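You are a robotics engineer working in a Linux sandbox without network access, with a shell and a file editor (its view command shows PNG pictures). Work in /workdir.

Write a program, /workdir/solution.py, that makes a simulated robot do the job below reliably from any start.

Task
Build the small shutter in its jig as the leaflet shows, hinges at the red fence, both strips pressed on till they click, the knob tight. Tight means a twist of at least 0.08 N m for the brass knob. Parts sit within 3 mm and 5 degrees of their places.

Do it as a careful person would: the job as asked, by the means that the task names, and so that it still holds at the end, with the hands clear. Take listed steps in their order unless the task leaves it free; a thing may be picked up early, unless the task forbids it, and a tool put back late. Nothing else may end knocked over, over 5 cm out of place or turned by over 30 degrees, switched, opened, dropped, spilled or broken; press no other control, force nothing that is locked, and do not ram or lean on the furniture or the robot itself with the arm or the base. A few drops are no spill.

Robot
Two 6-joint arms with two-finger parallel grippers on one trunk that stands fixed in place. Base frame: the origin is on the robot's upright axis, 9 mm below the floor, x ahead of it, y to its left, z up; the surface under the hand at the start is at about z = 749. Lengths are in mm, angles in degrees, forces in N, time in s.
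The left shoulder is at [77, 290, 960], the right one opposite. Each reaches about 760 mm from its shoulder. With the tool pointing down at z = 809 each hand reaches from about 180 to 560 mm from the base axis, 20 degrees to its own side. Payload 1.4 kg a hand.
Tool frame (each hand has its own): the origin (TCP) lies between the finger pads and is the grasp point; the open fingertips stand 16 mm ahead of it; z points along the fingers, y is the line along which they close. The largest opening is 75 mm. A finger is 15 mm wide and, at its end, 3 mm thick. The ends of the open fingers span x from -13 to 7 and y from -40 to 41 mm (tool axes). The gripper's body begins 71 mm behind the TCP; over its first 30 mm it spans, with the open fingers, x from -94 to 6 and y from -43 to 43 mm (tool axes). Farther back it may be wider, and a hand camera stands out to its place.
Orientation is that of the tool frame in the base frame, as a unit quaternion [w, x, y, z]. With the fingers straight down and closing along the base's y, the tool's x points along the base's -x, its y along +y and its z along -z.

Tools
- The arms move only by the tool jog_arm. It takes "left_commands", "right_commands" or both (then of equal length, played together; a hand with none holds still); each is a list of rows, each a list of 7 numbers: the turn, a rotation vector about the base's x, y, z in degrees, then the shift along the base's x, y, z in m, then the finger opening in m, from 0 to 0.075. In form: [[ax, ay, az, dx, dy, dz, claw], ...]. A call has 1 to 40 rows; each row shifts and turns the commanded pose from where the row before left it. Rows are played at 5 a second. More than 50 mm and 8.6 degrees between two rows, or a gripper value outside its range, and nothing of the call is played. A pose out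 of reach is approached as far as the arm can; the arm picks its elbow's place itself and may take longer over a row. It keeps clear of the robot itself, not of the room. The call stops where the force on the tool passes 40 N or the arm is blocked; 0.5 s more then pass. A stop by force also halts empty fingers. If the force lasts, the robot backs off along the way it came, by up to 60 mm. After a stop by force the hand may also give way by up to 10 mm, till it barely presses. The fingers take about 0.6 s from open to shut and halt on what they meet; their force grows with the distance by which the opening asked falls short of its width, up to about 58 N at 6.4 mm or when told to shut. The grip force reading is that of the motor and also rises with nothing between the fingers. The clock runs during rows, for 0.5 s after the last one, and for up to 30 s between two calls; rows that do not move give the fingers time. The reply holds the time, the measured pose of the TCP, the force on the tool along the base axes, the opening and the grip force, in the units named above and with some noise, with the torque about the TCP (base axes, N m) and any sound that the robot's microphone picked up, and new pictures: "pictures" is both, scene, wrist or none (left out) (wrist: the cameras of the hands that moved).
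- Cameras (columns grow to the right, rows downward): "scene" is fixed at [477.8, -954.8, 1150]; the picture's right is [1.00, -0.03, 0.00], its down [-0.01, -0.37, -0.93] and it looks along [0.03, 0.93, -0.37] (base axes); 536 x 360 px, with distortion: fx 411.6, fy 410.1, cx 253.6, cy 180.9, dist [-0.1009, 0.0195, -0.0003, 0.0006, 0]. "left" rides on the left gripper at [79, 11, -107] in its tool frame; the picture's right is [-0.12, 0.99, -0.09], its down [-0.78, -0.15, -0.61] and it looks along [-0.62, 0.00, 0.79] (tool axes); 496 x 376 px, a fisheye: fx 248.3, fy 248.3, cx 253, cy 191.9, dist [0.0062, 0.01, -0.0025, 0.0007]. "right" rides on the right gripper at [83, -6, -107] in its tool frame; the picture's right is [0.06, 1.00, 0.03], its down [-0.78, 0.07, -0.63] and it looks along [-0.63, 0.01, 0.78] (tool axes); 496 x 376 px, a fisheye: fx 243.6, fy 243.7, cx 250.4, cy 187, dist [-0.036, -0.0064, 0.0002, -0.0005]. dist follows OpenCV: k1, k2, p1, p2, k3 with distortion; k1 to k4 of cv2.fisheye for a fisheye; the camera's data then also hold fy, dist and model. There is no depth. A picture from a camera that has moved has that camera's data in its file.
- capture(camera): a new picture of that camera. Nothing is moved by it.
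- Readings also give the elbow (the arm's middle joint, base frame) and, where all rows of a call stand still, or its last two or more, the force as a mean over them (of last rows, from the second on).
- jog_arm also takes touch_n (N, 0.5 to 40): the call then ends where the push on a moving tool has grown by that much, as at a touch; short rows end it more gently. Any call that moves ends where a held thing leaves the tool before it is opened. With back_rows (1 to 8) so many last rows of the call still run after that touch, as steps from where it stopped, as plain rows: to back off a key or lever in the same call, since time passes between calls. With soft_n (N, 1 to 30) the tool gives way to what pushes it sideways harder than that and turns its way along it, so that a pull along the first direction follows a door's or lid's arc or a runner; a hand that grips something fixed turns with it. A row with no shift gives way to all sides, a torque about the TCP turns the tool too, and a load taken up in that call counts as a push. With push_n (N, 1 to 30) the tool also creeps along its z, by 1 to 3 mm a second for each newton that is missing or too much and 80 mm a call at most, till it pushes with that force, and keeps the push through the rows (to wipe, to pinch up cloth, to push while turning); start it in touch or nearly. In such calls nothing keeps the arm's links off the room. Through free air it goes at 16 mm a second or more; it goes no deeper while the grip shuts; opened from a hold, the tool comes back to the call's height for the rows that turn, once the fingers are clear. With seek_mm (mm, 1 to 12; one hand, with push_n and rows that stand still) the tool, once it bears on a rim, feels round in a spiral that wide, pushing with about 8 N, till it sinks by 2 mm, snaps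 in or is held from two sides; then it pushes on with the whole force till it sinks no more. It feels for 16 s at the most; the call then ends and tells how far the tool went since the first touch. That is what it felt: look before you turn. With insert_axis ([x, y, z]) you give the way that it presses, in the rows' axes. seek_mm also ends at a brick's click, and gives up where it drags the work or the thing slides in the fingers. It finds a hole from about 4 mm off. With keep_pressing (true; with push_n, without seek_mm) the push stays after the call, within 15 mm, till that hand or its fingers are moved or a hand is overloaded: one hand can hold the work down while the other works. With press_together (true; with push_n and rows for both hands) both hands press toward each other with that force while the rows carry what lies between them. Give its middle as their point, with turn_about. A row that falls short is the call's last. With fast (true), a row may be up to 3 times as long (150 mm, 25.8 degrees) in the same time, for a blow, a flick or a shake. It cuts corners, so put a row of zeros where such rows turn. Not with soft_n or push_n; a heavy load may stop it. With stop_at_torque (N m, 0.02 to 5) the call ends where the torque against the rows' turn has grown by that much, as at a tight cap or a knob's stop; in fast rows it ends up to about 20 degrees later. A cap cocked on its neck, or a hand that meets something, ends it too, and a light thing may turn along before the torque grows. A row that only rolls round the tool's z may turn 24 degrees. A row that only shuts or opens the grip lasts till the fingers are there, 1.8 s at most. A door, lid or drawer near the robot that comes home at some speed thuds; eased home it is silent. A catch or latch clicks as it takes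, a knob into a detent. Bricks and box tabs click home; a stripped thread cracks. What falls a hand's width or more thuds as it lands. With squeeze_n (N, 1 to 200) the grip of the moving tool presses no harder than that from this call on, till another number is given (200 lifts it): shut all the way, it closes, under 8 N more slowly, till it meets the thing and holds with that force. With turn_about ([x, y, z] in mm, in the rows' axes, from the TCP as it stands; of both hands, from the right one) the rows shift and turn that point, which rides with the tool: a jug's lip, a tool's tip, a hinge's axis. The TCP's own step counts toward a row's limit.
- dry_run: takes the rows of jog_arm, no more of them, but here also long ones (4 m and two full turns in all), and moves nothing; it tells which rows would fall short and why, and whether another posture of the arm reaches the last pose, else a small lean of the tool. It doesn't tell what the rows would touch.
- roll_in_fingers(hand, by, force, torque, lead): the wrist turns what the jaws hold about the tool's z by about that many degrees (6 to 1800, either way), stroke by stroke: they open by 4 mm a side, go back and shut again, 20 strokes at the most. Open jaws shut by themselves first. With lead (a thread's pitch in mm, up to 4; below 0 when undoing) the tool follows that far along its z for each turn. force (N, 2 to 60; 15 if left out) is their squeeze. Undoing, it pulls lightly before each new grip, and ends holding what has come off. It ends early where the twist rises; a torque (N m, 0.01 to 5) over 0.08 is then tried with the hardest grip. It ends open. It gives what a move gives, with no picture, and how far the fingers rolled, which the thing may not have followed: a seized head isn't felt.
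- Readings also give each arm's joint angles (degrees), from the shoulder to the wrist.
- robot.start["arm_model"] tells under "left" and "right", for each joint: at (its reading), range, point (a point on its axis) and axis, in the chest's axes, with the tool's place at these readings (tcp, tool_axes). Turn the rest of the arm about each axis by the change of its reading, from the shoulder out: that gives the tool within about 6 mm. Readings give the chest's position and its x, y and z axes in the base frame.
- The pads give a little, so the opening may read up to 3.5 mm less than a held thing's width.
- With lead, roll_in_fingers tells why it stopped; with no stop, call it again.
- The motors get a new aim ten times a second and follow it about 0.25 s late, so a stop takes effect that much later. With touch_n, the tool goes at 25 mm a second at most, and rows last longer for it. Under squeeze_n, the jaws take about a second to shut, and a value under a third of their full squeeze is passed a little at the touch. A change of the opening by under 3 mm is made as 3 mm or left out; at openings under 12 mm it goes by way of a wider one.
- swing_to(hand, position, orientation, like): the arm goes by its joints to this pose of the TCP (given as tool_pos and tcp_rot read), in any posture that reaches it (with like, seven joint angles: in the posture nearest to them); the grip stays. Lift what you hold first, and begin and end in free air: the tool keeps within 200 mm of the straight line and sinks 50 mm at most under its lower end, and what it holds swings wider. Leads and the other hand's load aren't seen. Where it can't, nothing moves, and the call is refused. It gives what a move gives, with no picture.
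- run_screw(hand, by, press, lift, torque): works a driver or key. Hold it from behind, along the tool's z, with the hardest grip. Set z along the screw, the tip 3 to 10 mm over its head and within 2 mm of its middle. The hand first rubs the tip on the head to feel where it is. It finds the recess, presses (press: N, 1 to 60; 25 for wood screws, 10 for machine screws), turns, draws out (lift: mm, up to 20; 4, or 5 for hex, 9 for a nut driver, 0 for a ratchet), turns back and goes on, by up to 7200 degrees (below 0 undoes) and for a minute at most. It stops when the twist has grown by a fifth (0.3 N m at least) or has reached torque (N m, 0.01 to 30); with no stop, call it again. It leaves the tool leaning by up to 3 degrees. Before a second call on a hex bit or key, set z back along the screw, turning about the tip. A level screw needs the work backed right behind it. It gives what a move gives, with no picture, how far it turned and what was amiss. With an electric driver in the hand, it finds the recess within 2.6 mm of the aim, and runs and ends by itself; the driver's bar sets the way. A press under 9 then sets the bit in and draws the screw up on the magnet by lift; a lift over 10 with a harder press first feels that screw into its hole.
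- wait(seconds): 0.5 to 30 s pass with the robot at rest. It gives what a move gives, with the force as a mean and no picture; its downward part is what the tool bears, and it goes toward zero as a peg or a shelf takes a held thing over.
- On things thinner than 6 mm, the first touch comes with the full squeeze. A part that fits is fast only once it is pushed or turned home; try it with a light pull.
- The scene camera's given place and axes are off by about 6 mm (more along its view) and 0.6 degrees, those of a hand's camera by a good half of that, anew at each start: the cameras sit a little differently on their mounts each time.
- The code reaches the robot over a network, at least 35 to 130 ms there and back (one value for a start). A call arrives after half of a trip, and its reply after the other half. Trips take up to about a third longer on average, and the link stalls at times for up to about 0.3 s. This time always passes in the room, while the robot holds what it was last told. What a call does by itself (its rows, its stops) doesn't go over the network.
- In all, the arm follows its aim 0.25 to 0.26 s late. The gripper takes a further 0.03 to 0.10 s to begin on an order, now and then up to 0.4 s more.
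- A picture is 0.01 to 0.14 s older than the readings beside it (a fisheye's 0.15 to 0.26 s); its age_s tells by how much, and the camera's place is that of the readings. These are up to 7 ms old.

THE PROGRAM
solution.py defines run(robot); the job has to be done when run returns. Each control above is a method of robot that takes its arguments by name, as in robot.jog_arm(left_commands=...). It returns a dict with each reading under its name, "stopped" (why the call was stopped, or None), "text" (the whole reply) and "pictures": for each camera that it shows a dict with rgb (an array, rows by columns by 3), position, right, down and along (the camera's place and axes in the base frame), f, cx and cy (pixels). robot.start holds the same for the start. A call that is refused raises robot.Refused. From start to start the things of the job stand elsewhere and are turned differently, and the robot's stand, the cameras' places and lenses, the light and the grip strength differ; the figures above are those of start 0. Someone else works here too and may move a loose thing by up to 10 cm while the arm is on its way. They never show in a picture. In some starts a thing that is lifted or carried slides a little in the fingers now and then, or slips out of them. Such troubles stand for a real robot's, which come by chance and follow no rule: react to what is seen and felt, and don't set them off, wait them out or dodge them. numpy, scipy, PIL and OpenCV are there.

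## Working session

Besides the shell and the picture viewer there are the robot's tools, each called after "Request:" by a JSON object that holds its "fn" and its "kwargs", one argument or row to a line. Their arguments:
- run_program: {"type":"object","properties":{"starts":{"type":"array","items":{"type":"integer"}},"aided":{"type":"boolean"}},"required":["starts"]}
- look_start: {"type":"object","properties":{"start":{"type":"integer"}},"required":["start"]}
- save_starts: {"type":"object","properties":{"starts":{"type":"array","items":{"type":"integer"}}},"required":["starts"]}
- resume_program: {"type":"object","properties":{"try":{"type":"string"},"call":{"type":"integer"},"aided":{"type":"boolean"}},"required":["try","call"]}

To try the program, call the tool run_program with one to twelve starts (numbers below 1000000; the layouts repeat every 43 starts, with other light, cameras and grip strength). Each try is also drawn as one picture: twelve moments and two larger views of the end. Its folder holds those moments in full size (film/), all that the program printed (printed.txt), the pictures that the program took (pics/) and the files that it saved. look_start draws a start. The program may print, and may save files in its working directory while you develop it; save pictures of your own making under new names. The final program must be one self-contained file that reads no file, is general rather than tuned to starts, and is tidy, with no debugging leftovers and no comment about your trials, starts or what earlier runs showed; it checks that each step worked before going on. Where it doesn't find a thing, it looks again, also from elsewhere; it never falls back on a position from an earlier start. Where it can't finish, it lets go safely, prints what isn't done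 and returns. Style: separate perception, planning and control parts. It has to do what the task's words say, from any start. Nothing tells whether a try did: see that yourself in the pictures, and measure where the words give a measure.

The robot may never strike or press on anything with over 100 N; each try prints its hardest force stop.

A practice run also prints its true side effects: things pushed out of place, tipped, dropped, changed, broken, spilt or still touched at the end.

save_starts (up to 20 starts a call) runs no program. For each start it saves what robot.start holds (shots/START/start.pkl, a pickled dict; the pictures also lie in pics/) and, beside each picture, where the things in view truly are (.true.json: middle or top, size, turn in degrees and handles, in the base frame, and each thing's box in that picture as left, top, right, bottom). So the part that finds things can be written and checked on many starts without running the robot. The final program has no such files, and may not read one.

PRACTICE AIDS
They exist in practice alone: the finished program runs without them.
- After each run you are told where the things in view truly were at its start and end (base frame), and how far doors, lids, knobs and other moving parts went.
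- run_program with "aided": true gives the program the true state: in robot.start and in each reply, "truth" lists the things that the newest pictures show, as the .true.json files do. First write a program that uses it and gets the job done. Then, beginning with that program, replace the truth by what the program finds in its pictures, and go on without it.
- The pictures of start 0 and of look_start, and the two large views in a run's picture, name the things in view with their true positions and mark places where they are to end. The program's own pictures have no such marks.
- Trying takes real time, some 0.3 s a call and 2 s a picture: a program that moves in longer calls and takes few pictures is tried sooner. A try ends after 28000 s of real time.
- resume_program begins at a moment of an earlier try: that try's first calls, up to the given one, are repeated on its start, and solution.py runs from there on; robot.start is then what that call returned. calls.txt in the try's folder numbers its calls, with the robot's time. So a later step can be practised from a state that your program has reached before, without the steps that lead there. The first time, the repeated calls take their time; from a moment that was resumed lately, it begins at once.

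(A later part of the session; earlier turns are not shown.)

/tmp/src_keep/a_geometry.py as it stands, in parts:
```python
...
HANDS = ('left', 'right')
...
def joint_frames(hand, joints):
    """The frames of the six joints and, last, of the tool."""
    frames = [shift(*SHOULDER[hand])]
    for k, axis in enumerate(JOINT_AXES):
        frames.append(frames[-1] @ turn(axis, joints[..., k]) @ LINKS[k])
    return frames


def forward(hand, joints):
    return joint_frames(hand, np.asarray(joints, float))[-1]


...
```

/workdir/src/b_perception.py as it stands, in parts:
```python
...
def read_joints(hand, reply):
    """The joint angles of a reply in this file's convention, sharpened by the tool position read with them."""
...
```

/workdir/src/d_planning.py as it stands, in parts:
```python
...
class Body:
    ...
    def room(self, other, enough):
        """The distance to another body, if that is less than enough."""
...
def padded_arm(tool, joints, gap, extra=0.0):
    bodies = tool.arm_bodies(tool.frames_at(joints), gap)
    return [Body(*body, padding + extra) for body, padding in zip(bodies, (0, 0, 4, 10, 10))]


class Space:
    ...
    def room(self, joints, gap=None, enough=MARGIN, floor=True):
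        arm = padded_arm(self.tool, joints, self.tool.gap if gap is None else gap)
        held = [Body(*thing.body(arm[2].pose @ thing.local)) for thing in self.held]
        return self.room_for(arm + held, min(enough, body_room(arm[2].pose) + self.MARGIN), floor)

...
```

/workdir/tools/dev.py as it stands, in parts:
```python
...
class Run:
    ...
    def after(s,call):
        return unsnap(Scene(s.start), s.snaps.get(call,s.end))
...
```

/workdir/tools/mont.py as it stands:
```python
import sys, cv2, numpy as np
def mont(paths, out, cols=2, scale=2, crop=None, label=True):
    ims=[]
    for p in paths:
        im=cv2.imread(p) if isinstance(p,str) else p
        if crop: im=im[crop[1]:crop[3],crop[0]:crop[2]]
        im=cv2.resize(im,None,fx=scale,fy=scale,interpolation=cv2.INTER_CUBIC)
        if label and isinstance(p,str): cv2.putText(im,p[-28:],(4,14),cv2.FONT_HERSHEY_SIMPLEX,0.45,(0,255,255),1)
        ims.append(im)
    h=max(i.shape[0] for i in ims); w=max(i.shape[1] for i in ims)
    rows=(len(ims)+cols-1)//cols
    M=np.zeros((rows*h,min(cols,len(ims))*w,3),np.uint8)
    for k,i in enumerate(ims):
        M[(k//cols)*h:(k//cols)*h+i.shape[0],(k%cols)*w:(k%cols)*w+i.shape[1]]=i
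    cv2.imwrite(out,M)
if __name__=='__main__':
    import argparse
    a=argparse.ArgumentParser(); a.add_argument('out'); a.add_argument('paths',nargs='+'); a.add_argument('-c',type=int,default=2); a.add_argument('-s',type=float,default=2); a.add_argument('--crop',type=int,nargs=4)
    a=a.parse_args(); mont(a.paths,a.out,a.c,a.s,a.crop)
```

```bash
cd /workdir && cat src/d_planning.py; cat tools/ed.py tools/build.py
```

```text
# ======================================================================================================================
# Planning: free ways, places to look from, grasps, and how a part gets to its seat
# ======================================================================================================================

SHELF = link_shape((-90, 170), (-420, 420), (790, 840))
TRUNK = [link_shape((-90, 100), (-100, 100), (300, 1040)),
         *[link_shape((-15, 135), (y - 80, y + 80), (840, 1040)) for y in (-300, 300)]]
# The bench's front part and the window at its left end, in the frame of the jig, which is screwed to the bench.
BENCH = np.array([(-600, -186), (600, -186), (600, 330), (-600, 330)])
SILL, WINDOW = link_shape((-1100, -625), (-600, 900), (0, 135)), link_shape((-1100, -750), (-600, 900), (0, 900))
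FINGERS_DOWN = turn('y', 180)


def posture(hand, inward, reach, height, tilt=0.0, lean=0.0, roll=0.0):
    """Joint angles that put the fingers, pointing about down, at polar coordinates around the arm's first axis."""
    swing = inward * (-1 if hand == 'left' else 1)
    return backward(hand, shift(*SHOULDER[hand][:2]) @ turn('z', swing) @ shift(reach, 0, height)
                    @ turn('y', 180 - tilt) @ turn('x', lean) @ turn('z', roll))


def between(hand, start, goal, stride, angle):
    """Postures on the straight way in joint space, without the start, at most this far apart."""
    places = forward(hand, np.linspace(start, goal, 9))[:, :3, 3]
    count = max(8 * norm(np.diff(places, axis=0)).max() / stride, np.abs(goal - start).sum() / angle / 1.6, 1)
    return list(np.linspace(start, goal, int(np.ceil(count)) + 1)[1:])


class Body:
    """A shape at a pose, ready for distance tests."""

    def __init__(self, shape, pose, padding=0.0):
        self.shape, self.pose, self.back, self.padding = shape, pose, inv(pose), padding
        self.points = apply(pose, shape.points)
        self.low, self.high = self.points.min(0) - padding, self.points.max(0) + padding

    def room(self, other, enough):
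        """The distance to another body, if that is less than enough."""
        if max((self.low - other.high).max(), (other.low - self.high).max()) > enough:
            return enough
        padding = self.padding + other.padding
        for one, two in ((self, other), (other, self)):
            points, reach = apply(two.back, one.points), max(enough + padding, 0)
            points = points[((points > two.shape.low - reach) & (points < two.shape.high + reach)).all(1)]
            if len(points):
                enough = min(enough, two.shape.distance(points).min() - padding)
        return enough


def padded_arm(tool, joints, gap, extra=0.0):
    bodies = tool.arm_bodies(tool.frames_at(joints), gap)
    return [Body(*body, padding + extra) for body, padding in zip(bodies, (0, 0, 4, 10, 10))]


class Space:
    """What one arm, with the thing that it holds, has to keep clear of."""
    MARGIN = 16.0

    def __init__(self, scene, hand, without=(), alone=False):
        self.hand, self.tool, self.floor = hand, scene.tools[hand], scene.table.pose[2, 3]
        other = scene.tools[OTHER[hand]]
        things = [thing for thing in scene.known() if thing not in without]
        self.held = [thing for thing in things if thing.parent is self.tool]
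        self.bodies = [Body(*thing.body(), 3 * (thing.kind == 'leaflet')) for thing in things if thing not in self.held]
        self.bodies += [Body(SHELF, shift())] + [Body(shape, shift(), -self.MARGIN) for shape in TRUNK]
        if scene.jig.found:
            self.bodies += [Body(SILL, scene.jig.pose), Body(WINDOW, scene.jig.pose)]
        if not alone:
            self.bodies += padded_arm(other, other.joints, other.gap, 20)

    def room_for(self, bodies, enough, floor=True):
        if floor:
            enough = min(enough, *[body.low[2] - self.floor for body in bodies])
        for body, obstacle in itertools.product(bodies, self.bodies):
            enough = body.room(obstacle, enough)
        return enough

    def room(self, joints, gap=None, enough=MARGIN, floor=True):
        arm = padded_arm(self.tool, joints, self.tool.gap if gap is None else gap)
        held = [Body(*thing.body(arm[2].pose @ thing.local)) for thing in self.held]
        return self.room_for(arm + held, min(enough, body_room(arm[2].pose) + self.MARGIN), floor)

    def route(self, goal, gap=None):
        """Postures that lead freely from where the arm is to the goal, or None."""
        start = self.tool.joints
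        ends = [(forward(self.hand, end)[:3, 3], self.room(end, gap) - 3) for end in (start, goal)]

        def free(one, two):
            for joints in between(self.hand, one, two, 22, 7):
                place = forward(self.hand, joints)[:3, 3]
                needed = min(self.MARGIN, *[room + 0.2 * norm(place - end) for end, room in ends])
                if self.room(joints, gap, needed) < needed:
                    return False
            return True

        def withdrawn(joints, up, out=0):
            change = [out if self.hand == 'left' else -out, -up, 0, up, 0, 0]
            return np.clip(joints + change, JOINT_LOW + 3, JOINT_HIGH - 3)

        def tucked(joints):
            return np.r_[joints[0], 15, 82, 72, 0, joints[5]]

        middle = (start + goal) / 2
        for detour in ([], [withdrawn(middle, 6)], [withdrawn(middle, 14)], [withdrawn(start, 7), withdrawn(goal, 7)],
                       [withdrawn(start, 3, 15), withdrawn(goal, 3, 15)], [tucked(middle)], [tucked(start), tucked(goal)]):
            stops = [start, *detour, goal]
            if all(map(free, stops, stops[1:])):
                return stops[1:]
        random, trees = np.random.default_rng(0), ([[start]], [[goal]])
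        for k in range(300):
            tree, other = trees[k % 2], trees[1 - k % 2]
            branch = tree[random.integers(len(tree))]
            stop = withdrawn(random.normal(0.8 * branch[-1] + 0.2 * tucked(branch[-1]), [14, 8, 8, 12, 12, 20]), 0)
            if free(branch[-1], stop):
                tree.append(branch + [stop])
                nearest = min(other, key=lambda twig: norm(twig[-1] - stop))
                if free(stop, nearest[-1]):
                    return (tree[-1] + nearest[::-1])[::-1 if k % 2 else 1][1:]
        return None


class Lookout:
    """Chooses postures from which a hand's camera sees given points well."""

    def __init__(self, scene, hand):
        self.scene, self.hand = scene, hand
        drawn = np.random.default_rng(0).uniform([-60, 200, 800, -25, -25, -105], [85, 560, 1040, 35, 25, 105], (9000, 6))
        postures = posture(hand, *drawn.T)
        self.postures = postures[joint_room(postures) > 5]
        mount = scene.cameras[hand].local
        self.cameras = forward(hand, self.postures) @ mount
        field = scene.lenses[hand].clear_field(scene.tools[hand].hand_bodies(inv(mount), OPEN))
        self.field = ((cv2.distanceTransform(field, cv2.DIST_L2, 3) - 6) / 30).clip(0, 1)

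    def worth(self, cameras, points):
        """How well each of the cameras sees each of the points: about 1 from 300 mm straight above."""
        rays = points - cameras[:, None, :3, 3]
        clear = resample(self.field, self.scene.lenses[self.hand].project(rays @ cameras[:, :3, :3]), cv2.INTER_NEAREST)
        return clear * unit(rays)[..., 2] ** 2 * 300 / norm(rays).clip(170)

    def route(self, points, weights=1.0, unlike=(), others=()):
        """The way to the best free posture, or None.

        Its camera is away from the places in unlike, and it leaves room for the other arm's postures in others.
        While a thing's place isn't known, it stays high above the bench.
        """
        worth = self.worth(self.cameras, points) ** 0.5 * weights
        worth *= 1 - np.abs(self.postures - self.scene.tools[self.hand].joints).sum(1, keepdims=True) / 2000
        for place in unlike:
            worth *= (norm(self.cameras[:, None, :3, 3] - place) / 90).clip(0.5, 1)
        space, other = Space(self.scene, self.hand), self.scene.tools[OTHER[self.hand]]
        space.floor += 45 * (self.scene.known() != self.scene.things)
        for joints in others:
            space.bodies += padded_arm(other, joints, other.gap, 20)
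        free = []
        for k in np.argsort(-worth.sum(1))[:min(1500, np.count_nonzero(worth.sum(1)))]:
            if len(free) < 25 and space.room(self.postures[k], OPEN, 35) >= 35:
                eye = self.cameras[k, :3, 3]
                for shape, pose in other.bodies():
                    hidden, along = shape.cast(apply(inv(pose), eye), (points - eye) @ pose[:3, :3])[:2]
                    worth[k, hidden[along < 1]] = 0
                free.append(k)
        routes = (space.route(self.postures[k], OPEN) for k in sorted(free, key=lambda k: -worth[k].sum())[:4])
        return next(filter(None, routes), None)
import glob
def sub(f,a,b,n=1):
    p=glob.glob(f'/workdir/src/{f}_*.py')[0]; s=open(p).read(); assert s.count(a)>=1,('missing',a[:60]); assert n!=1 or s.count(a)==1,('multi',a[:60]); open(p,'w').write(s.replace(a,b))
def span(f,a,z,b):
    p=glob.glob(f'/workdir/src/{f}_*.py')[0]; s=open(p).read(); assert s.count(a)==1,('count',s.count(a),a); i=s.index(a); j=s.index(z,i+len(a)) if z else len(s); open(p,'w').write(s[:i]+b+s[j:])
"""build.py [exp.py|final]"""
import sys,glob,ast,re
src=''.join(open(f).read() for f in sorted(glob.glob('/workdir/src/[a-x]_*.py')))
arg=sys.argv[1] if len(sys.argv)>1 else None
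if arg=='final':
    lines=src.split('\n'); drop=set()
    for n in ast.walk(ast.parse(src)):
        if isinstance(n,ast.Expr) and isinstance(n.value,ast.Call) and getattr(n.value.func,'id','')=='trace': drop|=set(range(n.lineno-1,n.end_lineno))
    src='\n'.join(l for k,l in enumerate(lines) if k not in drop)
    assert 'trace' not in src
else:
    if arg: src+='\n\n'+open(arg).read()
    src+=open('/workdir/tools/devhooks.py').read()
compile(src,'solution.py','exec')
open('/workdir/solution.py','w').write(src); print(len(src.split('\n')),'lines')
```

```bash
cd /workdir && ls runs 2>/dev/null | tail -15; ls; d=$(ls -d */043_start1079); echo $d; awk -F'|' '$1>=232 && $1<=250' $d/trace.txt | cut -c1-260; grep -l "would meet" */0[34]*/trace.txt | head -20; grep -c "would meet" $(grep -l "would meet" */0[34]*/trace.txt)
```

```text
042_start1055
042_start1072
042_start1073
043_start1075
043_start1076
043_start1077
043_start1078
043_start1079
043_start1083
043_start1086
043_start1087
043_start1099
043_start1100
043_start1102
043_start1113
camerr.pkl
data
exp
layouts.pkl
pics
runs
shots
solution.py
src
src_old1
start0
tools
view
runs/043_start1079
232|542 settle left 81.00 [ 0.73 -2.35  2.23] -0.21
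233|542 fixed left 76/111 32/45 19/23 0/0 0/0 91/105 0/0
233|542 sight slat [42. 39. 10.  9.] [ 0.05 -0.64  0.01  0.01  0.01 -0.22]
233|542 sight slat [42. 40. 10.  9.] [ 0.07 -0.74  0.01 -0.    0.01 -0.29]
234|544 settle left 81.00 [ 0.04 -0.77  1.31] 0.05
235|548 down 0.17 [ 1.5  -0.32  0.67 -0.03  0.26 -0.07]
236|549 gripped 3.70 4.84 [ 1.54 -0.48  0.7  -0.03  0.27 -0.05]
237|551 moves [np.float64(5.4)]
237|551 move slat 5.44 True left left False True
239|565 !reply jog_arm {'right hand out of reach, approached as far as the arm can': 'row 18 (row 18: the arm would meet the other arm; short by 15.0 mm and 4.0 degrees)'}
239|565 stopped right None {'right hand out of reach, approached as far as the arm can': 'row 18 (row 18: the arm would meet the other arm; short by 15.0 mm and 4.0 degrees)'}
239|565 !trouble the right arm was stopped on its way
239|565 moves [np.float64(5.8)]
239|565 move slat 5.78 True left left False True
242|576 !reply jog_arm {'right hand out of reach, approached as far as the arm can': 'row 18 (row 18: the arm would meet the other arm; short by 15.0 mm and 3.0 degrees)'}
242|576 stopped right None {'right hand out of reach, approached as far as the arm can': 'row 18 (row 18: the arm would meet the other arm; short by 15.0 mm and 3.0 degrees)'}
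242|576 !trouble the right arm was stopped on its way
242|576 moves [np.float64(6.2)]
242|576 move slat 6.20 True left left False True
245|587 !reply jog_arm {'right hand out of reach, approached as far as the arm can': 'row 18 (row 18: the arm would meet the other arm; short by 22.0 mm and 5.0 degrees)'}
245|587 stopped right None {'right hand out of reach, approached as far as the arm can': 'row 18 (row 18: the arm would meet the other arm; short by 22.0 mm and 5.0 degrees)'}
245|587 !trouble the right arm was stopped on its way
245|587 moves [np.float64(65.9)]
245|587 move slat 65.91 True left right True True
249|604 settle left 105.00 [ 0.11 -0.35 -0.32] -0.13
runs/043_start1079/trace.txt
12
```

```bash
cd /workdir && cat tools/dev.py | head -80; grep -n "def arm_bodies" -A22 src/*.py; grep -n "def body_room" -A12 src/*.py; grep -n "def joint_frames" -B22 -A16 src/a_geometry.py
```

```text
import os; os.environ["OPENBLAS_NUM_THREADS"]="1"
import sys,glob,pickle,time,os
sys.path.insert(0,'/workdir/tools')
for _f in sorted(glob.glob('/workdir/src/[a-x]_*.py')): exec(compile(open(_f).read(),_f,'exec'))
from mont import mont
np.set_printoptions(precision=2,suppress=True,linewidth=170)
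def survey_views(path):
    log=pickle.load(open(path,'rb')); st=log[0][1]; V=[]
    def mk(h,r,p): return View(h,p,{k:read_joints(k,r) for k in HANDS},{k:r[k+'_finger_gap'] for k in HANDS})
    V=[mk(h,st,st['pictures'][h]) for h in HANDS]
    for e in log[1:]:
        if e[0]=='go': r=e[4]
        if e[0]=='shot': V.append(mk(e[1],r,e[4]['pictures'][e[1]]))
    return st,V
def overlay(sc,v,things=None,k=2,text=''):
    sv=sc.save(); e=sc.outline(v,things or sc.known()); sc.restore(sv)
    im=cv2.resize(v.picture['rgb'][...,::-1],None,fx=k,fy=k,interpolation=cv2.INTER_CUBIC)
    cv2.drawContours(im,cv2.findContours(cv2.resize(v.clear,None,fx=k,fy=k),cv2.RETR_LIST,cv2.CHAIN_APPROX_SIMPLE)[0],-1,(255,0,255),1)
    if len(e.pixels):
        o,s=v.steps_across(e,e.pixels); ok=((np.abs(o)<1.1)&(s>0)).any(1)
        for p,g in zip(e.pixels,ok): cv2.circle(im,tuple(np.round(((p+.5)*k-.5)*4).astype(int)),5,(255,0,0) if g else (0,0,255),-1,cv2.LINE_AA,2)
    cv2.putText(im,text,(4,16),0,.55,(0,255,255),2)
    return im
def yaw(T): return np.degrees(np.arctan2(T[1,0],T[0,0]))
def rectify(sc,v,T,xr,yr,k=4,grid=10):
    a,b=np.meshgrid(np.arange(xr[0],xr[1],1/k),np.arange(yr[1],yr[0],-1/k)); cam=sc.enter(v)
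    im=resample(np.ascontiguousarray(v.picture['rgb'][...,::-1]),sc.lenses[v.hand].project(apply(inv(cam)@T,np.dstack([a,b,0*a])*sc.scale)),cv2.INTER_CUBIC)
    for x in range(-1000,1000,grid):
        for y in range(-1000,1000,grid):
            i,j=int(round((yr[1]-y)*k)),int(round((x-xr[0])*k))
            if 0<=i<im.shape[0] and 0<=j<im.shape[1]:
                big=x%(5*grid)==0 and y%(5*grid)==0; cv2.circle(im,(j,i),2 if big else 1,(0,0,255) if big else (255,0,0),-1)
                if big: cv2.putText(im,f'{x},{y}',(j+3,i-3),0,.4,(0,255,255))
    return im

def trace(*a): pass
def alltruth(s):
    log=pickle.load(open(f'/workdir/runs/010_start{s}/log.pkl','rb')); T={}
    for e in log:
        for t in e[-1].get('truth',[]): T[(t['name'],tuple(t['centre']))]=t
    return list(T.values())
import json
def unsnap(sc,d):
    sc.scale=d['scale']; sc.doubt=_grow(sc,d['doubt'].astype(float)); sc.grey=d['grey']
    for n,f in zip(sc.nodes,d['nodes']):
        vars(n).update(f); n.parent=None if f['parent'] is None else sc.nodes[f['parent']]
        if isinstance(n,Tool): n.local=np.pad(n.local,(0,21-len(n.local)))
    sc.all('leaflet')[0].shape=leaflet_shape(d['leaflet']); return sc
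class Run:
    def __init__(s,name):
        s.dir=sorted(glob.glob(f'/workdir/runs/*{name}'))[-1]; vars(s).update(pickle.load(open(s.dir+'/log.pkl','rb')))
    def scene(s,call=None):
        return unsnap(Scene(s.start), s.end if call is None else [x for x in s.shots if x[0]>=call][0][2])
    def after(s,call):
        return unsnap(Scene(s.start), s.snaps.get(call,s.end))
    def view(s,call):
        call,h,_=[x for x in s.shots if x[0]>=call][0]
        r=[c[2] for c in s.calls[:call] if 'time_s' in c[2]]; r=r[-1] if r else s.start
        f=sorted(glob.glob(f'{s.dir}/pics/*.png'),key=lambda f:int(os.path.basename(f).split('_')[0]))[-len(s.shots):][[x[0] for x in s.shots].index(call)]; assert h in f; p=json.load(open(f[:-3]+'json')); p['rgb']=cv2.imread(f)[...,::-1].copy()
        v=View(h,p,{k:read_joints(k,r) for k in HANDS},{k:r[k+'_finger_gap'] for k in HANDS}); v.call=call; return v
    def views(s,a=0,b=1e9):
        V=[View(h,s.start['pictures'][h],{k:read_joints(k,s.start) for k in HANDS},dict.fromkeys(HANDS,75.)) for h in HANDS] if a==0 else []
        for v in V: v.call=0
        return V+[s.view(x[0]) for x in s.shots if a<=x[0]<=b]

def _grow(sc,P):
    if len(P)<len(sc.doubt):
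        for t in sc.tools.values(): P=np.insert(np.insert(P,[t.block.stop-3]*3,0,0),[t.block.stop-3]*3,0,1)
    return P
def layout(s):
    sc=pickle.load(open(f'/workdir/data/scene_{s}.pkl','rb'))['scene']
    for h in HANDS: sc.tools[h].joints=posture(h,-40,270,970); sc.tools[h].palm=palm_shape(sc.cameras[h].local)
    return sc
def topview(sc,extra=(),box=(150,950,-650,650),k=.62,text=''):
    im=np.full((int((box[1]-box[0])*k),int((box[3]-box[2])*k),3),255,np.uint8)
    px=lambda P:np.int32(np.c_[box[3]-P[:,1],box[1]-P[:,0]]*k)
    for h in HANDS:
        for r in (486,600,700): cv2.circle(im,tuple(map(int,px(SHOULDER[h][None])[0])),int(r*k),(220,220,220))
    for B,col in (([t.body() for t in sc.known()],(0,120,0)),(extra,(0,0,255))):
        for sh,T in B:
src/b_perception.py:184:    def arm_bodies(self, frames, gap):
src/b_perception.py-185-        """The shapes and poses of the hand and of the links behind it."""
src/b_perception.py-186-        return self.hand_bodies(frames[6], gap) + [(WRIST_MOTORS, frames[4]), (FOREARM_TUBE, frames[3])]
src/b_perception.py-187-
src/b_perception.py-188-    def bodies(self):
src/b_perception.py-189-        return self.arm_bodies(self.frames, self.gap)
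src/b_perception.py-190-
src/b_perception.py-191-    def own_twists(self):
src/b_perception.py-192-        twists = joint_twists(self.frames)
src/b_perception.py-193-        return np.c_[twists, twists * weight_torques(self.frames), twists, np.eye(6, 3) @ self.straying(self.joints)]
src/b_perception.py-194-
src/b_perception.py-195-    def nudge(self, change):
src/b_perception.py-196-        self.local = self.local + change
src/b_perception.py-197-
src/b_perception.py-198-    def offset(self, local):
src/b_perception.py-199-        return np.r_[(local - self.local)[:12], 0 * self.PLAY]
src/b_perception.py-200-
src/b_perception.py-201-    def follow(self, joints, gap):
src/b_perception.py-202-        """Takes new readings; what was known about the play fades as the joints move."""
src/b_perception.py-203-        moved = np.abs(joints - self.joints)
src/b_perception.py-204-        keep = np.exp(-np.r_[moved / 15, [moved[2] / 40] * 3] - norm(moved) / 100)
src/b_perception.py-205-        play = np.arange(self.block.start + 12, self.block.stop)
src/b_perception.py-206-        self.joints, self.gap, self.local = joints, gap, self.local * np.r_[np.ones(12), keep]
src/a_geometry.py:119:def body_room(tool):
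src/a_geometry.py-120-    """How far tool poses are from where the robot stops the hand or its camera before its own stand."""
src/a_geometry.py-121-    rooms = []
src/a_geometry.py-122-    for point, corner in (([-TOOL[0], 0, 0, 1], [245, 300, 890]), ([85, 0, -110, 1], [195, 450, 872])):
src/a_geometry.py-123-        rooms.append((np.abs((tool @ point)[..., :3]) - corner).max(-1))
src/a_geometry.py-124-    return np.minimum(*rooms)
src/a_geometry.py-125-
src/a_geometry.py-126-
src/a_geometry.py-127-def joint_twists(frames):
src/a_geometry.py-128-    """The twist in the base frame that one degree of each joint makes."""
src/a_geometry.py-129-    return np.array([adjoint(frame)[:, 3 + 'xyz'.index(axis)] for frame, axis in zip(frames, JOINT_AXES)]).T
src/a_geometry.py-130-
src/a_geometry.py-131-
62-
63-def to_twist(pose):
64-    return np.r_[pose[:3, 3], Rotation.from_matrix(pose[:3, :3]).as_rotvec(degrees=True)]
65-
66-
67-def adjoint(pose):
68-    """Carries a twist from a frame into that frame's parent."""
69-    matrix = np.zeros((6, 6))
70-    matrix[:3, :3] = matrix[3:, 3:] = pose[:3, :3]
71-    matrix[:3, 3:] = np.radians(np.cross(pose[:3, 3], pose[:3, :3].T).T)
72-    return matrix
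73-
74-
75-SHOULDER = {'left': np.array([60.0, 300.0, 959.8]), 'right': np.array([60.0, -300.0, 959.8])}
76-SHOULDER_OUT, UPPER_ARM, FOREARM, ELBOW_OUT, WRIST = 20.0, 264.0, 245.0, 60.0, 73.7
77-TOOL = np.array([44.0, 0.0, 166.4])
78-JOINT_AXES = 'zyyyxz'
79-LINKS = [shift(SHOULDER_OUT), shift(z=UPPER_ARM), shift(-ELBOW_OUT, 0, FOREARM), shift(z=WRIST), shift(), shift(*TOOL)]
80-JOINT_LOW = np.array([-100.0, -40.0, 22.0, -85.0, -85.0, -115.0])
81-JOINT_HIGH = np.array([100.0, 110.0, 139.0, 85.0, 85.0, 115.0])
82-
83-
84:def joint_frames(hand, joints):
85-    """The frames of the six joints and, last, of the tool."""
86-    frames = [shift(*SHOULDER[hand])]
87-    for k, axis in enumerate(JOINT_AXES):
88-        frames.append(frames[-1] @ turn(axis, joints[..., k]) @ LINKS[k])
89-    return frames
90-
91-
92-def forward(hand, joints):
93-    return joint_frames(hand, np.asarray(joints, float))[-1]
94-
95-
96-def backward(hand, tool):
97-    """Joint angles for one or many tool poses; NaN where the arm is too short."""
98-    wrist = tool[..., :3, 3] - tool[..., :3, :3] @ TOOL - SHOULDER[hand]
99-    swing = np.arctan2(wrist[..., 1], wrist[..., 0])
100-    axes = turn('z', -np.degrees(swing)) @ tool
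```

```bash
cd /workdir && cat > /tmp/t1.py <<'E'
exec(open('tools/dev.py').read())
R=Run('043_start1079')
for c in (238,239,242,245):
    r=R.calls[c-1][2]
    print(c,R.calls[c-1][0],{h:read_joints(h,r) for h in HANDS},{h:r[h+'_tool_pos'] for h in HANDS})
    sc=R.after(c)
    for h in HANDS: sc.tools[h].joints=read_joints(h,r)
    A=padded_arm(sc.tools['left'],sc.tools['left'].joints,4); B=padded_arm(sc.tools['right'],sc.tools['right'].joints,75)
    print(np.array([[a.room(b,300) for b in B] for a in A]))
    for h in HANDS: print(h,[f[:3,3].round() for f in joint_frames(h,read_joints(h,r))], (forward(h,read_joints(h,r))@sc.cameras[h].local)[:3,3].round())
E
timeout 200 python3 /tmp/t1.py; grep -n "WRIST_MOTORS\|FOREARM_TUBE" src/a_geometry.py; grep -n "def palm_shape" -A14 src/a_geometry.py
```

```text
238 jog_arm {'left': array([-76.07,  62.9 ,  51.01,  50.71, -35.71, 110.2 ]), 'right': array([-39.8 ,   8.31,  97.42,  73.71,   0.2 ,   0.5 ])} {'left': [323.3, -218.8, 861.5], 'right': [266.2, -472.1, 971.8]}
[[209.59 161.11 158.92 184.46 227.61]
 [189.59 139.2  136.27 184.33 191.42]
 [173.37 122.99 118.55 153.61 147.4 ]
 [134.59 116.84  81.18 120.04 102.89]
 [188.35 177.61 115.72 166.98 154.08]]
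left [array([ 60., 300., 960.]), array([ 65., 281., 960.]), array([ 121.,   52., 1080.]), array([ 181., -189., 1036.]), array([ 186., -207.,  965.]), array([ 186., -207.,  965.]), array([ 323., -219.,  862.])] [ 325. -212. 1001.]
right [array([  60., -300.,  960.]), array([  75., -313.,  960.]), array([ 105., -337., 1221.]), array([ 298., -499., 1212.]), array([ 299., -499., 1139.]), array([ 299., -499., 1139.]), array([ 266., -472.,  972.])] [ 201. -431. 1074.]
239 jog_arm {'left': array([-76.06,  62.91,  51.01,  50.7 , -35.71, 110.2 ]), 'right': array([ 14.24,  41.93,  52.82,  75.  ,  14.88, -45.9 ])} {'left': [323.4, -218.8, 861.5], 'right': [519.7, -258.9, 967.4]}
[[241.72 155.1  155.22 175.71 183.83]
 [238.62 152.15 152.12 179.02 183.83]
 [167.27  52.04  81.79  91.63 116.14]
 [210.59 112.08 124.09 187.22  65.66]
 [250.96 100.74 145.61 188.22  78.09]]
left [array([ 60., 300., 960.]), array([ 65., 281., 960.]), array([ 121.,   52., 1080.]), array([ 181., -189., 1036.]), array([ 186., -207.,  965.]), array([ 186., -207.,  965.]), array([ 323., -219.,  862.])] [ 325. -212. 1001.]
right [array([  60., -300.,  960.]), array([  79., -295.,  960.]), array([ 250., -252., 1156.]), array([ 492., -190., 1196.]), array([ 505., -187., 1123.]), array([ 505., -187., 1123.]), array([ 520., -259.,  967.])] [ 465. -307. 1072.]
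242 jog_arm {'left': array([-76.02,  63.04,  50.81,  50.69, -35.68, 110.3 ]), 'right': array([ 14.62,  41.72,  54.59,  73.88,  15.69, -46.5 ])} {'left': [323.8, -219.3, 861.2], 'right': [518.8, -258.6, 962.4]}
[[240.02 152.94 153.52 172.06 181.31]
 [237.05 150.12 150.55 175.55 181.31]
 [163.8   48.5   79.7   88.93 114.92]
 [209.55 114.9  123.05 187.44  64.73]
 [249.5  101.2  146.12 188.44  78.32]]
left [array([ 60., 300., 960.]), array([ 65., 281., 960.]), array([ 122.,   52., 1079.]), array([ 182., -189., 1035.]), array([ 186., -208.,  964.]), array([ 186., -208.,  964.]), array([ 324., -219.,  861.])] [ 325. -213. 1001.]
right [array([  60., -300.,  960.]), array([  79., -295.,  960.]), array([ 249., -251., 1157.]), array([ 491., -187., 1190.]), array([ 504., -184., 1117.]), array([ 504., -184., 1117.]), array([ 519., -259.,  962.])] [ 466. -305. 1069.]
245 jog_arm {'left': array([-76.01,  63.02,  50.8 ,  50.69, -35.69, 110.3 ]), 'right': array([ 13.67,  42.3 ,  53.19,  74.69,  15.28, -45.5 ])} {'left': [324.0, -219.3, 861.5], 'right': [520.1, -264.3, 963.5]}
[[242.16 155.12 155.66 173.75 182.61]
 [238.98 151.93 152.48 177.22 182.61]
 [164.83  50.82  82.1   93.79 116.33]
 [209.94 115.07 123.86 188.07  62.75]
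 [250.72 101.57 143.84 189.07  77.29]]
left [array([ 60., 300., 960.]), array([ 65., 281., 960.]), array([ 122.,   52., 1080.]), array([ 182., -189., 1036.]), array([ 187., -208.,  964.]), array([ 187., -208.,  964.]), array([ 324., -219.,  862.])] [ 325. -213. 1001.]
right [array([  60., -300.,  960.]), array([  79., -295.,  960.]), array([ 252., -253., 1155.]), array([ 495., -194., 1191.]), array([ 507., -191., 1119.]), array([ 507., -191., 1119.]), array([ 520., -264.,  963.])] [ 465. -311. 1069.]
371:WRIST_MOTORS = link_shape((-92, 35), (-36, 36), (-105, 35))
372:FOREARM_TUBE = link_shape((-32, 32), (-35, 35), (-FOREARM - 30, 30))
341:def palm_shape(camera):
342-    """The gripper's body and its camera, which has the given pose, in the tool frame."""
343-    shape = Shape()
344-    shape.box((-95, 9), (-45, 45), (-90, -56), DARK)
345-    shape.box((-76, -12), (-32, 32), (-200, -90), DARK)
346-    shape.box((-12, 80), (-12, 12), (-124, -108), DARK)
347-    shape.hull(apply(camera, list(itertools.product((-14, 14), (-14, 14), (-28, 0)))), DARK)
348-    return shape.finish()
349-
350-
351-def link_shape(xs, ys, zs):
352-    shape = Shape()
353-    shape.box(xs, ys, zs, DARK)
354-    return shape.finish()
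355-
```

```bash
cd /workdir && grep -n "padded_arm\|\.bodies\b" src/e_transfer.py src/h_handling.py src/c_finder.py; grep -n "class Meeting" -A75 src/e_transfer.py; sed -n 356,373p src/a_geometry.py; grep -n "class Scene" -A40 src/b_perception.py
```

```text
src/e_transfer.py:418:            arms = [padded_arm(tool, tool.joints_for(hold.tool(pose)), hold.opening) for tool, hold in zip(tools, holds)]
391:class Meeting:
392-    """Finds poses in the air at which both hands can hold a thing."""
393-    APPROACH = 45.0
394-
395-    def __init__(self, scene, thing, grasps):
396-        self.scene, self.grasps, self.costs, random = scene, grasps, {}, np.random.default_rng(0)
397-        self.poses = scene.table.pose @ shift(*random.uniform((260, -130, 110), (470, 130, 260), (20000, 3)).T)
398-        self.poses[:, :3, :3] = Rotation.from_quat(random.normal(size=(len(self.poses), 4))).as_matrix()
399-        self.spaces = {hand: Space(scene, hand, [thing], alone=True) for hand in HANDS}
400-        self.thing = thing
401-
402-    def cost(self, hand, number):
403-        if (hand, number) not in self.costs:
404-            grasps = [shift(*self.grasps.way[number] * back) @ self.grasps.pose[number] for back in (0, self.APPROACH)]
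405-            self.costs[hand, number] = sum(posture_cost(self.scene.tools[hand], self.poses @ grasp) for grasp in grasps)
406-        return self.costs[hand, number]
407-
408-    def holds(self, *sides):
409-        """Holds for two sides, each a hand and the number of its grasp, or None."""
410-        tools, grasps = [self.scene.tools[hand] for hand, _ in sides], self.grasps
411-        hands = [[Body(*body) for body in tool.hand_bodies(grasps.pose[number], grasps.width[number] + 22)]
412-                 for tool, (_, number) in zip(tools, sides)]
413-        if any(one.room(two, 32) < 32 for one, two in itertools.product(*hands)):
414-            return None
415-        costs = sum(self.cost(*side) for side in sides) + self.poses[:, 2, 3] / 300
416-        for pose in self.poses[np.argsort(costs)[:min(20, np.isfinite(costs).sum())]]:
417-            holds = [Hold(hand, pose, self.grasps, number, self.APPROACH) for hand, number in sides]
418-            arms = [padded_arm(tool, tool.joints_for(hold.tool(pose)), hold.opening) for tool, hold in zip(tools, holds)]
419-            if (all(one.room(two, 32) >= 32 for one, two in itertools.product(*arms))
420-                    and all(self.spaces[hold.hand].room_for(arm + [Body(*self.thing.body(pose))], 30) >= 30
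421-                            for hold, arm in zip(holds, arms))):
422-                return holds
423-        return None
424-
425-
426-def plan_lift(thing, rise):
427-    """The moves that lift a part. One that reaches under the robot's shelf is tipped a little and drawn out first."""
428-    points = apply(thing.body()[1], thing.shape.points)
429-    under = points[(np.abs(points[:, :2]) < SHELF.high[:2] + 8).all(1)]
430-    if not len(under):
431-        return [shift(*rise)]
432-    frame = level_frame(thing.pose) @ turn('z', 180 * (thing.pose[0, 0] < 0)) @ shift(-thing.half[0])
433-    first = np.clip(SHELF.low[2] - under[:, 2].max() - 10, 0, rise[2])
434-    tipped = shift(z=first) @ frame @ turn('y', -6) @ inv(frame)
435-    out = shift(*frame[:3, 0] * (SHELF.high[0] + 16 - under[:, 0].min()) / max(frame[0, 0], 0.5)) @ tipped
436-    trace('!drawn out', thing.kind, first, norm((out - tipped)[:3, 3]))
437-    return [tipped, out, shift(z=rise[2] - first) @ out]
438-
439-
440-def hooks(scene, thing, tool, count):
441-    """Random tool poses in reach that have the fingertips just beside a part, and frames whose y points out of that side."""
442-    level, floor = level_frame(thing.pose), scene.table.pose[2, 3]
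443-    away = level[:3, 3] - SHOULDER[tool.hand]
444-    side, along, heading, tilt, roll = scene.random.uniform((0, -0.87, -30, 30, -105), (4, 0.87, 30, 60, 105), (count, 5)).T
445-    sides = level @ turn('z', 90 * np.floor(side))
446-    halves = thing.half @ np.abs(inv(thing.pose) @ sides)[:, :3, :3]
447-    along *= halves[:, 0] > 30
448-    tips = (sides @ shift(*(halves * np.c_[along, np.ones((count, 2))] + [0, 13, -8]).T))[:, :3, 3]
449-    tips[:, 2] = tips[:, 2].clip(floor + 3)
450-    tools = (shift(*tips.T) @ turn('z', np.degrees(np.arctan2(away[1], away[0])) + heading) @ turn('y', 180 - tilt)
451-             @ turn('z', roll) @ shift(-5 * np.cos(np.radians(roll)), 0, -FINGERTIP))
452-    fit = np.flatnonzero((posture_cost(tool, shift(z=-5) @ tools) < np.inf) & (tool.palm_height(tools) > floor + 12))
453-    fit = np.resize(fit, count * bool(len(fit)))
454-    return tools[fit], sides[fit]
455-
456-
457-def plan_drag(scene, thing, hand):
458-    """For a part beyond grasping: the hand's pose against the part with the fingertips hooked behind it, and a pull.
459-
460-    The part swerves as it is pulled off its middle, and more so if it has to pivot about something in its way.
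461-    If it can't be pulled, it is pushed toward the other hand.
462-    """
463-    space, part = Space(scene, hand, [thing], alone=True), Body(*thing.body())
464-    tools, sides = hooks(scene, thing, space.tool, 60000)
465-    course, pivoting = scene.random.uniform((-35, -1.3), (35, 1.3), (len(tools), 2)).T
466-    length, tips = np.geomspace(18, 140, len(tools)), (tools @ shift(z=FINGERTIP))[:, :3, 3]

SHAPES = {
    'hinged stile': stile_shape(True),
    'studded stile': stile_shape(False),
    'cross rail': bar_shape((96.9, 15.75, 7.55), [(-STILE_Y, 4.1), (STILE_Y, 4.1)]),
    'two-hole strip': bar_shape((155, 15.5, 3.5), [(-DOWEL_X, 4.1), (DOWEL_X, 4.1)]),
    'three-hole strip': bar_shape((155, 15.5, 3.5), [(-DOWEL_X, 4.1), (DOWEL_X, 4.1), (0, 3.2)]),
    'slat': slat_shape(),
    'knob': knob_shape(),
    'jig': jig_shape(),
    'rack': stand_shape((48.5, 118), RACK_FLOOR, (35, 48.5), 16.5),
    'rest': stand_shape((114, 57), 4, (105, 114), REST_TOP),
    'leaflet': leaflet_shape(340),
}
FINGERS = {side: finger_shape(side) for side in (-1, 1)}
WRIST_MOTORS = link_shape((-92, 35), (-36, 36), (-105, 35))
FOREARM_TUBE = link_shape((-32, 32), (-35, 35), (-FOREARM - 30, 30))
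CHEST = link_shape((-100, 135), (-410, 410), (870, 925))
228:class Scene:
229-    """All that is believed about the bench and the arms, with one covariance; its first number is the kit's size."""
230-
231-    def __init__(self, start):
232-        self.scale, self.doubt, self.nodes = 1.0, np.array([[0.025 ** 2]]), []
233-        self.random = np.random.default_rng(0)
234-        self.table = Node(self, None, shift(z=740.0), [0, 0, 9, 0, 0, 0])
235-        self.tools, self.cameras, self.lenses, self.grey = {}, {}, {}, dict.fromkeys(HANDS, 0.0)
236-        for hand in HANDS:
237-            picture = start['pictures'][hand]
238-            joints, given = read_joints(hand, start), shift(*picture['position'])
239-            given[:3, :3] = Rotation.from_matrix(np.c_[picture['right'], picture['down'], picture['along']]).as_matrix()
240-            mount = inv(forward(hand, joints)) @ given
241-            self.tools[hand] = Tool(self, hand, joints, palm_shape(mount))
242-            self.cameras[hand] = Node(self, self.tools[hand], mount, [2.5, 2.5, 3.5, 0.2, 0.2, 0.2])
243-            self.lenses[hand] = Lens(picture)
244-        first_joints = [tool.block.start for tool in self.tools.values()]
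245-        self.doubt[np.ix_(first_joints, first_joints)] += SHARED_SWING_ERROR ** 2
246-        self.things = [Thing(self, kind) for kind in list(SHAPES) + ['cross rail'] + ['slat'] * 7]
247-        self.jig = self.all('jig')[0]
248-
249-    def all(self, *kinds):
250-        return [thing for thing in self.things if thing.kind.endswith(kinds)]
251-
252-    def known(self):
253-        return [thing for thing in self.things if thing.found]
254-
255-    # ---- the filter
256-
257-    def enrol(self, node, spread):
258-        block = slice(len(self.doubt), len(self.doubt) + len(spread))
259-        self.doubt = np.pad(self.doubt, (0, len(spread)))
260-        self.doubt[block, block] = np.diag(np.square(spread))
261-        self.nodes.append(node)
262-        return block
263-
264-    def nudge(self, change):
265-        self.scale += change[0]
266-        for node in self.nodes:
267-            if change[node.block].any():
268-                node.nudge(change[node.block])
```

```bash
cd /workdir && grep -h "heard" runs/04[0-3]*/trace.txt | sed 's/^[0-9]*|[0-9]* //' | sort | uniq -c | sort -rn | head; for d in runs/04[23]*; do echo -n "$(grep -c snap $d/trace.txt) "; done; echo; grep -n "heard\|clicked" src/*.py tools/devhooks.py; head -20 src/a_geometry.py; awk -F'|' '/snap|pop|pressed|trouble/' runs/043_start1086/trace.txt | cut -c1-200
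```

```text
     66 !reply jog_arm {'heard': 'snap'}
      1 !reply jog_arm {'stopped': 'stopped in row 7 (left hand): the held thing left the tool; the commanded pose is now the measured one', 'heard': 'pop', 'stopped in row 7 (left hand)': 'the held thing left the tool; the commanded pose is now the measured one'}
      1 !reply jog_arm {'heard': 'thud'}
      1 !reply jog_arm {'heard': 'snap', 'stops so far': '1, the hardest at 67 N'}
      1 !reply jog_arm {'heard': 'pop'}
2 2 2 2 2 2 2 2 0 2 2 2 2 2 2 2 2 2 4 2 2 2 2  
src/f_control.py:31:        self.aim, self.opening, self.reply, self.heard = self.tool.joints, OPEN, robot.start, ''
src/f_control.py:35:        self.heard += str(reply.get('heard', ''))
src/h_handling.py:8:def clicked(arm):
src/h_handling.py:9:    return 'snap' in arm.heard or 'click' in arm.heard
src/h_handling.py:256:        hold.way, arm.heard = np.array([0, 0, 1]), ''
src/h_handling.py:274:        self.accept(thing, seat, 'strip' in seat.kind and clicked(arm))
src/h_handling.py:292:        arm.heard = ''
src/h_handling.py:295:            seat.fast = clicked(arm)
"""Builds the small shutter in its jig: stiles, cross rails, slats, strips, knob.

Parts of this file: geometry, perception, planning, control, and the job itself.
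Lengths are in mm and angles in degrees. A pose is a 4 x 4 matrix, a twist is a shift and a rotation vector.
"""
import copy
import itertools
from types import SimpleNamespace

import cv2
import numpy as np
from scipy.spatial import ConvexHull
from scipy.spatial.transform import Rotation

HANDS = ('left', 'right')
OTHER = {'left': 'right', 'right': 'left'}
OPEN = 75.0

# ======================================================================================================================
# Geometry: poses, the arms' kinematics and the shapes of things
464|1004 !reply jog_arm {'heard': 'snap'}
465|1005 !pressed three-hole strip 14 True
520|1146 !reply jog_arm {'heard': 'snap'}
526|1159 !pressed two-hole strip 24 False
527|1161 !trouble the two-hole strip didn't click
535|1178 !pressed two-hole strip 28 False
536|1181 !trouble the two-hole strip didn't click
580|1271 !trouble the two-hole strip didn't go in
612|1341 !trouble the two-hole strip didn't go in
638|1401 !trouble the two-hole strip didn't go in
645|1429 !trouble the two-hole strip isn't where it should be
727|1620 !pressed two-hole strip 24 False
728|1622 !trouble the two-hole strip didn't click
737|1642 !pressed two-hole strip 28 False
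738|1644 !trouble the two-hole strip didn't click
747|1668 !reply jog_arm {'stopped': 'stopped in row 7 (left hand): the held thing left the tool; the commanded pose is now the measured one', 'heard': 'pop', 'stopped in row 7 (left hand)': 'the held 
747|1668 !trouble the left arm was stopped on its way
822|1823 !pressed two-hole strip 24 False
823|1825 !trouble the two-hole strip didn't click
831|1842 !pressed two-hole strip 28 False
832|1844 !trouble the two-hole strip didn't click
844|1874 !trouble the left arm was stopped on its way
871|1934 !reply jog_arm {'heard': 'pop'}
904|2008 !reply jog_arm {'heard': 'snap'}
905|2009 !pressed two-hole strip 14 True
1046|2349 !reply jog_arm {'heard': 'snap'}grep: runs/043_start1113/trace.txt: No such file or directory
```

```bash
cd /workdir && grep -H "stops so far" runs/0[34]*/trace.txt | sed 's/|[0-9]* !reply jog_arm//' | awk -F: '{k=$1; if(!(k in s)){s[k]=1; print}}' | cut -c1-330; awk -F'|' '$1>=1040 && $1<=1050' runs/043_start1086/trace.txt | cut -c1-200
```

```text
runs/040_start33/trace.txt:74 {'stopped': 'stopped in row 12 (right hand): the force on the tool passed its limit at 67 N (the readings are from after the stop); the commanded pose is now the measured one', 'stops so far': '1, the hardest at 67 N', 'stopped in row 12 (right hand)': 'the force on the tool passed its limit at 67 N
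1040|2330 stroke []
1044|2345 settle left 94.00 [ 0.12  0.77 -0.2 ] 0.13
1046|2349 !reply jog_arm {'heard': 'snap'}
```

```bash
cd /workdir && awk -F'|' '$1>=1040' runs/043_start1086/trace.txt | cut -c1-200 | head -30; awk -F'|' '$1>=66 && $1<=77' runs/040_start33/trace.txt | cut -c1-220; awk -F'|' '$1>=735 && $1<=750' runs/043_start1086/trace.txt | cut -c1-200;  awk -F'|' '$1>=860 && $1<=873' runs/043_start1086/trace.txt | cut -c1-200
```

```text
1040|2330 stroke []
1044|2345 settle left 94.00 [ 0.12  0.77 -0.2 ] 0.13
1046|2349 !reply jog_arm {'heard': 'snap'}
1051|2357 stroke [0.14]
1055|2372 settle left 94.00 [0.73 0.45 1.16] -0.26
1061|2379 stroke [0.13 0.16 0.08 0.16 0.1 ]
1064|2387 settle left 94.00 [ 1.5  -0.15  0.09] -0.05
1065|2390 settle left 94.00 [0.47 0.85 0.42] 0.31
1071|2397 stroke [0.25 0.19 0.11 0.18 0.24]
1072|2398 !tightened left 31 10 0.05 44 0.18
1075|2402 fixed left 134/178 13/17 5/9 49/52 42/45 124/148 30/31 36/49 32/33 32/34 7/8 14/19 27/28 16/17 6/7
1075|2402 sight knob [ 0.  0. 25. 24.] [ 0.1   0.01  0.   -0.    0.   -0.  ]
1075|2402 sight knob [ 0.  0. 25. 24.] [ 0.06 -0.17 -3.55 -0.01  0.71  0.03]
1075|2402 sits knob [ 0.  0. 25. 24.] [0.1 0.  0.  0.1 0.  0. ]
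1081|2418 inspected 59/85 46/66 94/106 91/103 19/20 16/17 0/1 23/24 18/20 18/20 16/18 45/48 248/256 252/272 42/52
67|1081 fixed right 168/195 41/53 2/5 15/24 117/164 16/21 68/80 27/32 8/11 35/37 31/34 25/27 15/16 3/4
68|1085 settle right 111.00 [0.19 0.62 1.07] 0.45
70|1090 pushed [  0   0 -14] [-0.5  0.1 10.5] [ 0.01  0.15  0.24 -1.    0.7  -0.1 ]
72|1094 pushed [  0   0 -22] [ 0.8  0.4 20. ] [ 0.08  0.06  0.27 -0.4   0.4  -0.  ]
74|1099 !reply jog_arm {'stopped': 'stopped in row 12 (right hand): the force on the tool passed its limit at 67 N (the readings are from after the stop); the commanded pose is now the measured one', 'stops so far': '1, 
74|1099 stopped right stopped in row 12 (right hand): the force on the tool passed its limit at 67 N (the readings are from after the stop); the commanded pose is now the measured one {}
74|1099 pushed [  0   0 -30] [0.4 0.2 0.3] [ 0.05 -0.01  0.09  1.8  -0.33 -0.29]
75|1101 !reply jog_arm {'stops so far': '1, the hardest at 67 N'}
76|1105 !reply jog_arm {'stops so far': '1, the hardest at 67 N'}
76|1105 pushed [  0   0 -38] [-2.2 -1.  35.5] [ 0.02  0.95  0.33 -0.54  0.94 -0.11]
77|1107 !reply jog_arm {'stops so far': '1, the hardest at 67 N'}
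77|1107 !pressed three-hole strip 38 False
736|1640 pushed [  0   0 -28] [ 3.4 -1.3 25.5] [-0.07  0.4   0.98 -0.03 -0.01 -0.3 ]
737|1642 !pressed two-hole strip 28 False
738|1644 !trouble the two-hole strip didn't click
738|1644 moves [np.float64(13.9)]
738|1644 move two-hole strip 13.86 False left right True True
740|1651 fixed left 57/58 0/0 21/23 42/44 91/102 36/38 0/0 37/38 36/38 32/36 35/39 18/19 0/0 0/0
740|1651 sight two-hole strip [56. 56. 18. 18.] [-0.06 -0.11 -0.03  0.   -0.   -0.05]
740|1651 sight two-hole strip [56. 56. 18. 18.] [-0.07 -0.13 -0.04  0.01 -0.   -0.06]
741|1654 settle left 66.00 [0.94 0.02 1.29] 0.08
742|1654 fixed left 31/32 0/0 18/21 37/38 75/84 35/36 0/0 37/38 37/38 37/39 33/35 7/8 0/0 0/0
742|1654 sight two-hole strip [51. 50. 18. 18.] [ 0.23  0.14 -0.04 -0.   -0.    0.14]
742|1654 sight two-hole strip [51. 50. 18. 18.] [ 0.28  0.17 -0.06 -0.   -0.01  0.14]
743|1657 settle left 67.00 [-0.91 -0.55  1.29] 0.04
744|1660 down 1.06 [ 0.85  1.19 -0.92 -0.29 -0.23 -0.01]
745|1661 gripped 29.40 30.73 [ 0.15  0.42 -0.98 -0.17 -0.2  -0.  ]
746|1663 moves [np.float64(12.1)]
746|1663 move two-hole strip 12.14 True left right True True
747|1668 !reply jog_arm {'stopped': 'stopped in row 7 (left hand): the held thing left the tool; the commanded pose is now the measured one', 'heard': 'pop', 'stopped in row 7 (left hand)': 'the held 
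747|1668 stopped left stopped in row 7 (left hand): the held thing left the tool; the commanded pose is now the measured one {}
747|1668 !trouble the left arm was stopped on its way
860|1906 through two-hole strip 313.46 807.00
860|1906 guess 2 two-hole strip [549.  64.  46.] 528/540
860|1906 !search two-hole strip 7 True [549.  64. 790.] [0.02 0.03 1.  ]
860|1906 moves [np.float64(6.8)]
860|1906 move two-hole strip 6.79 False left left False True
863|1918 fixed left 54/55 0/0 22/34 2/14 88/102 14/38 17/38 15/38 7/15 12/26 8/18 11/38 11/38 5/19
863|1918 sight two-hole strip [78. 76. 10. 10.] [-0.65  0.96  0.26  0.09  0.02  0.1 ]
863|1918 sight two-hole strip [78. 76. 10. 10.] [-1.16  1.17  0.07  0.09 -0.01  0.11]
864|1922 settle left 67.00 [-1.46  1.32  0.16] 0.17
865|1922 fixed left 31/32 0/0 23/30 8/9 103/111 8/38 0/0 11/36 14/32 12/26 11/18 8/38 7/38 7/20
865|1922 sight two-hole strip [53. 51.  0.  0.] [-0.04  0.07 -0.    0.03 -0.03 -0.06]
865|1922 sight two-hole strip [53. 52.  0.  0.] [-0.07  0.06 -0.04  0.02 -0.05 -0.02]
866|1925 settle left 67.00 [ 0.8   0.99 -1.43] -0.10
867|1927 down 1.97 [ 1.25  0.4  -1.63  0.2   0.13  0.1 ]
868|1930 settle left 68.00 [-1.51  0.81 -1.31] 0.10
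869|1931 gripped 29.80 30.74 [-0.36  1.15  1.3  -0.03 -0.05  0.  ]
870|1933 moves [np.float64(1.5)]
870|1933 move two-hole strip 1.49 True left left False True
871|1934 !reply jog_arm {'heard': 'pop'}
```

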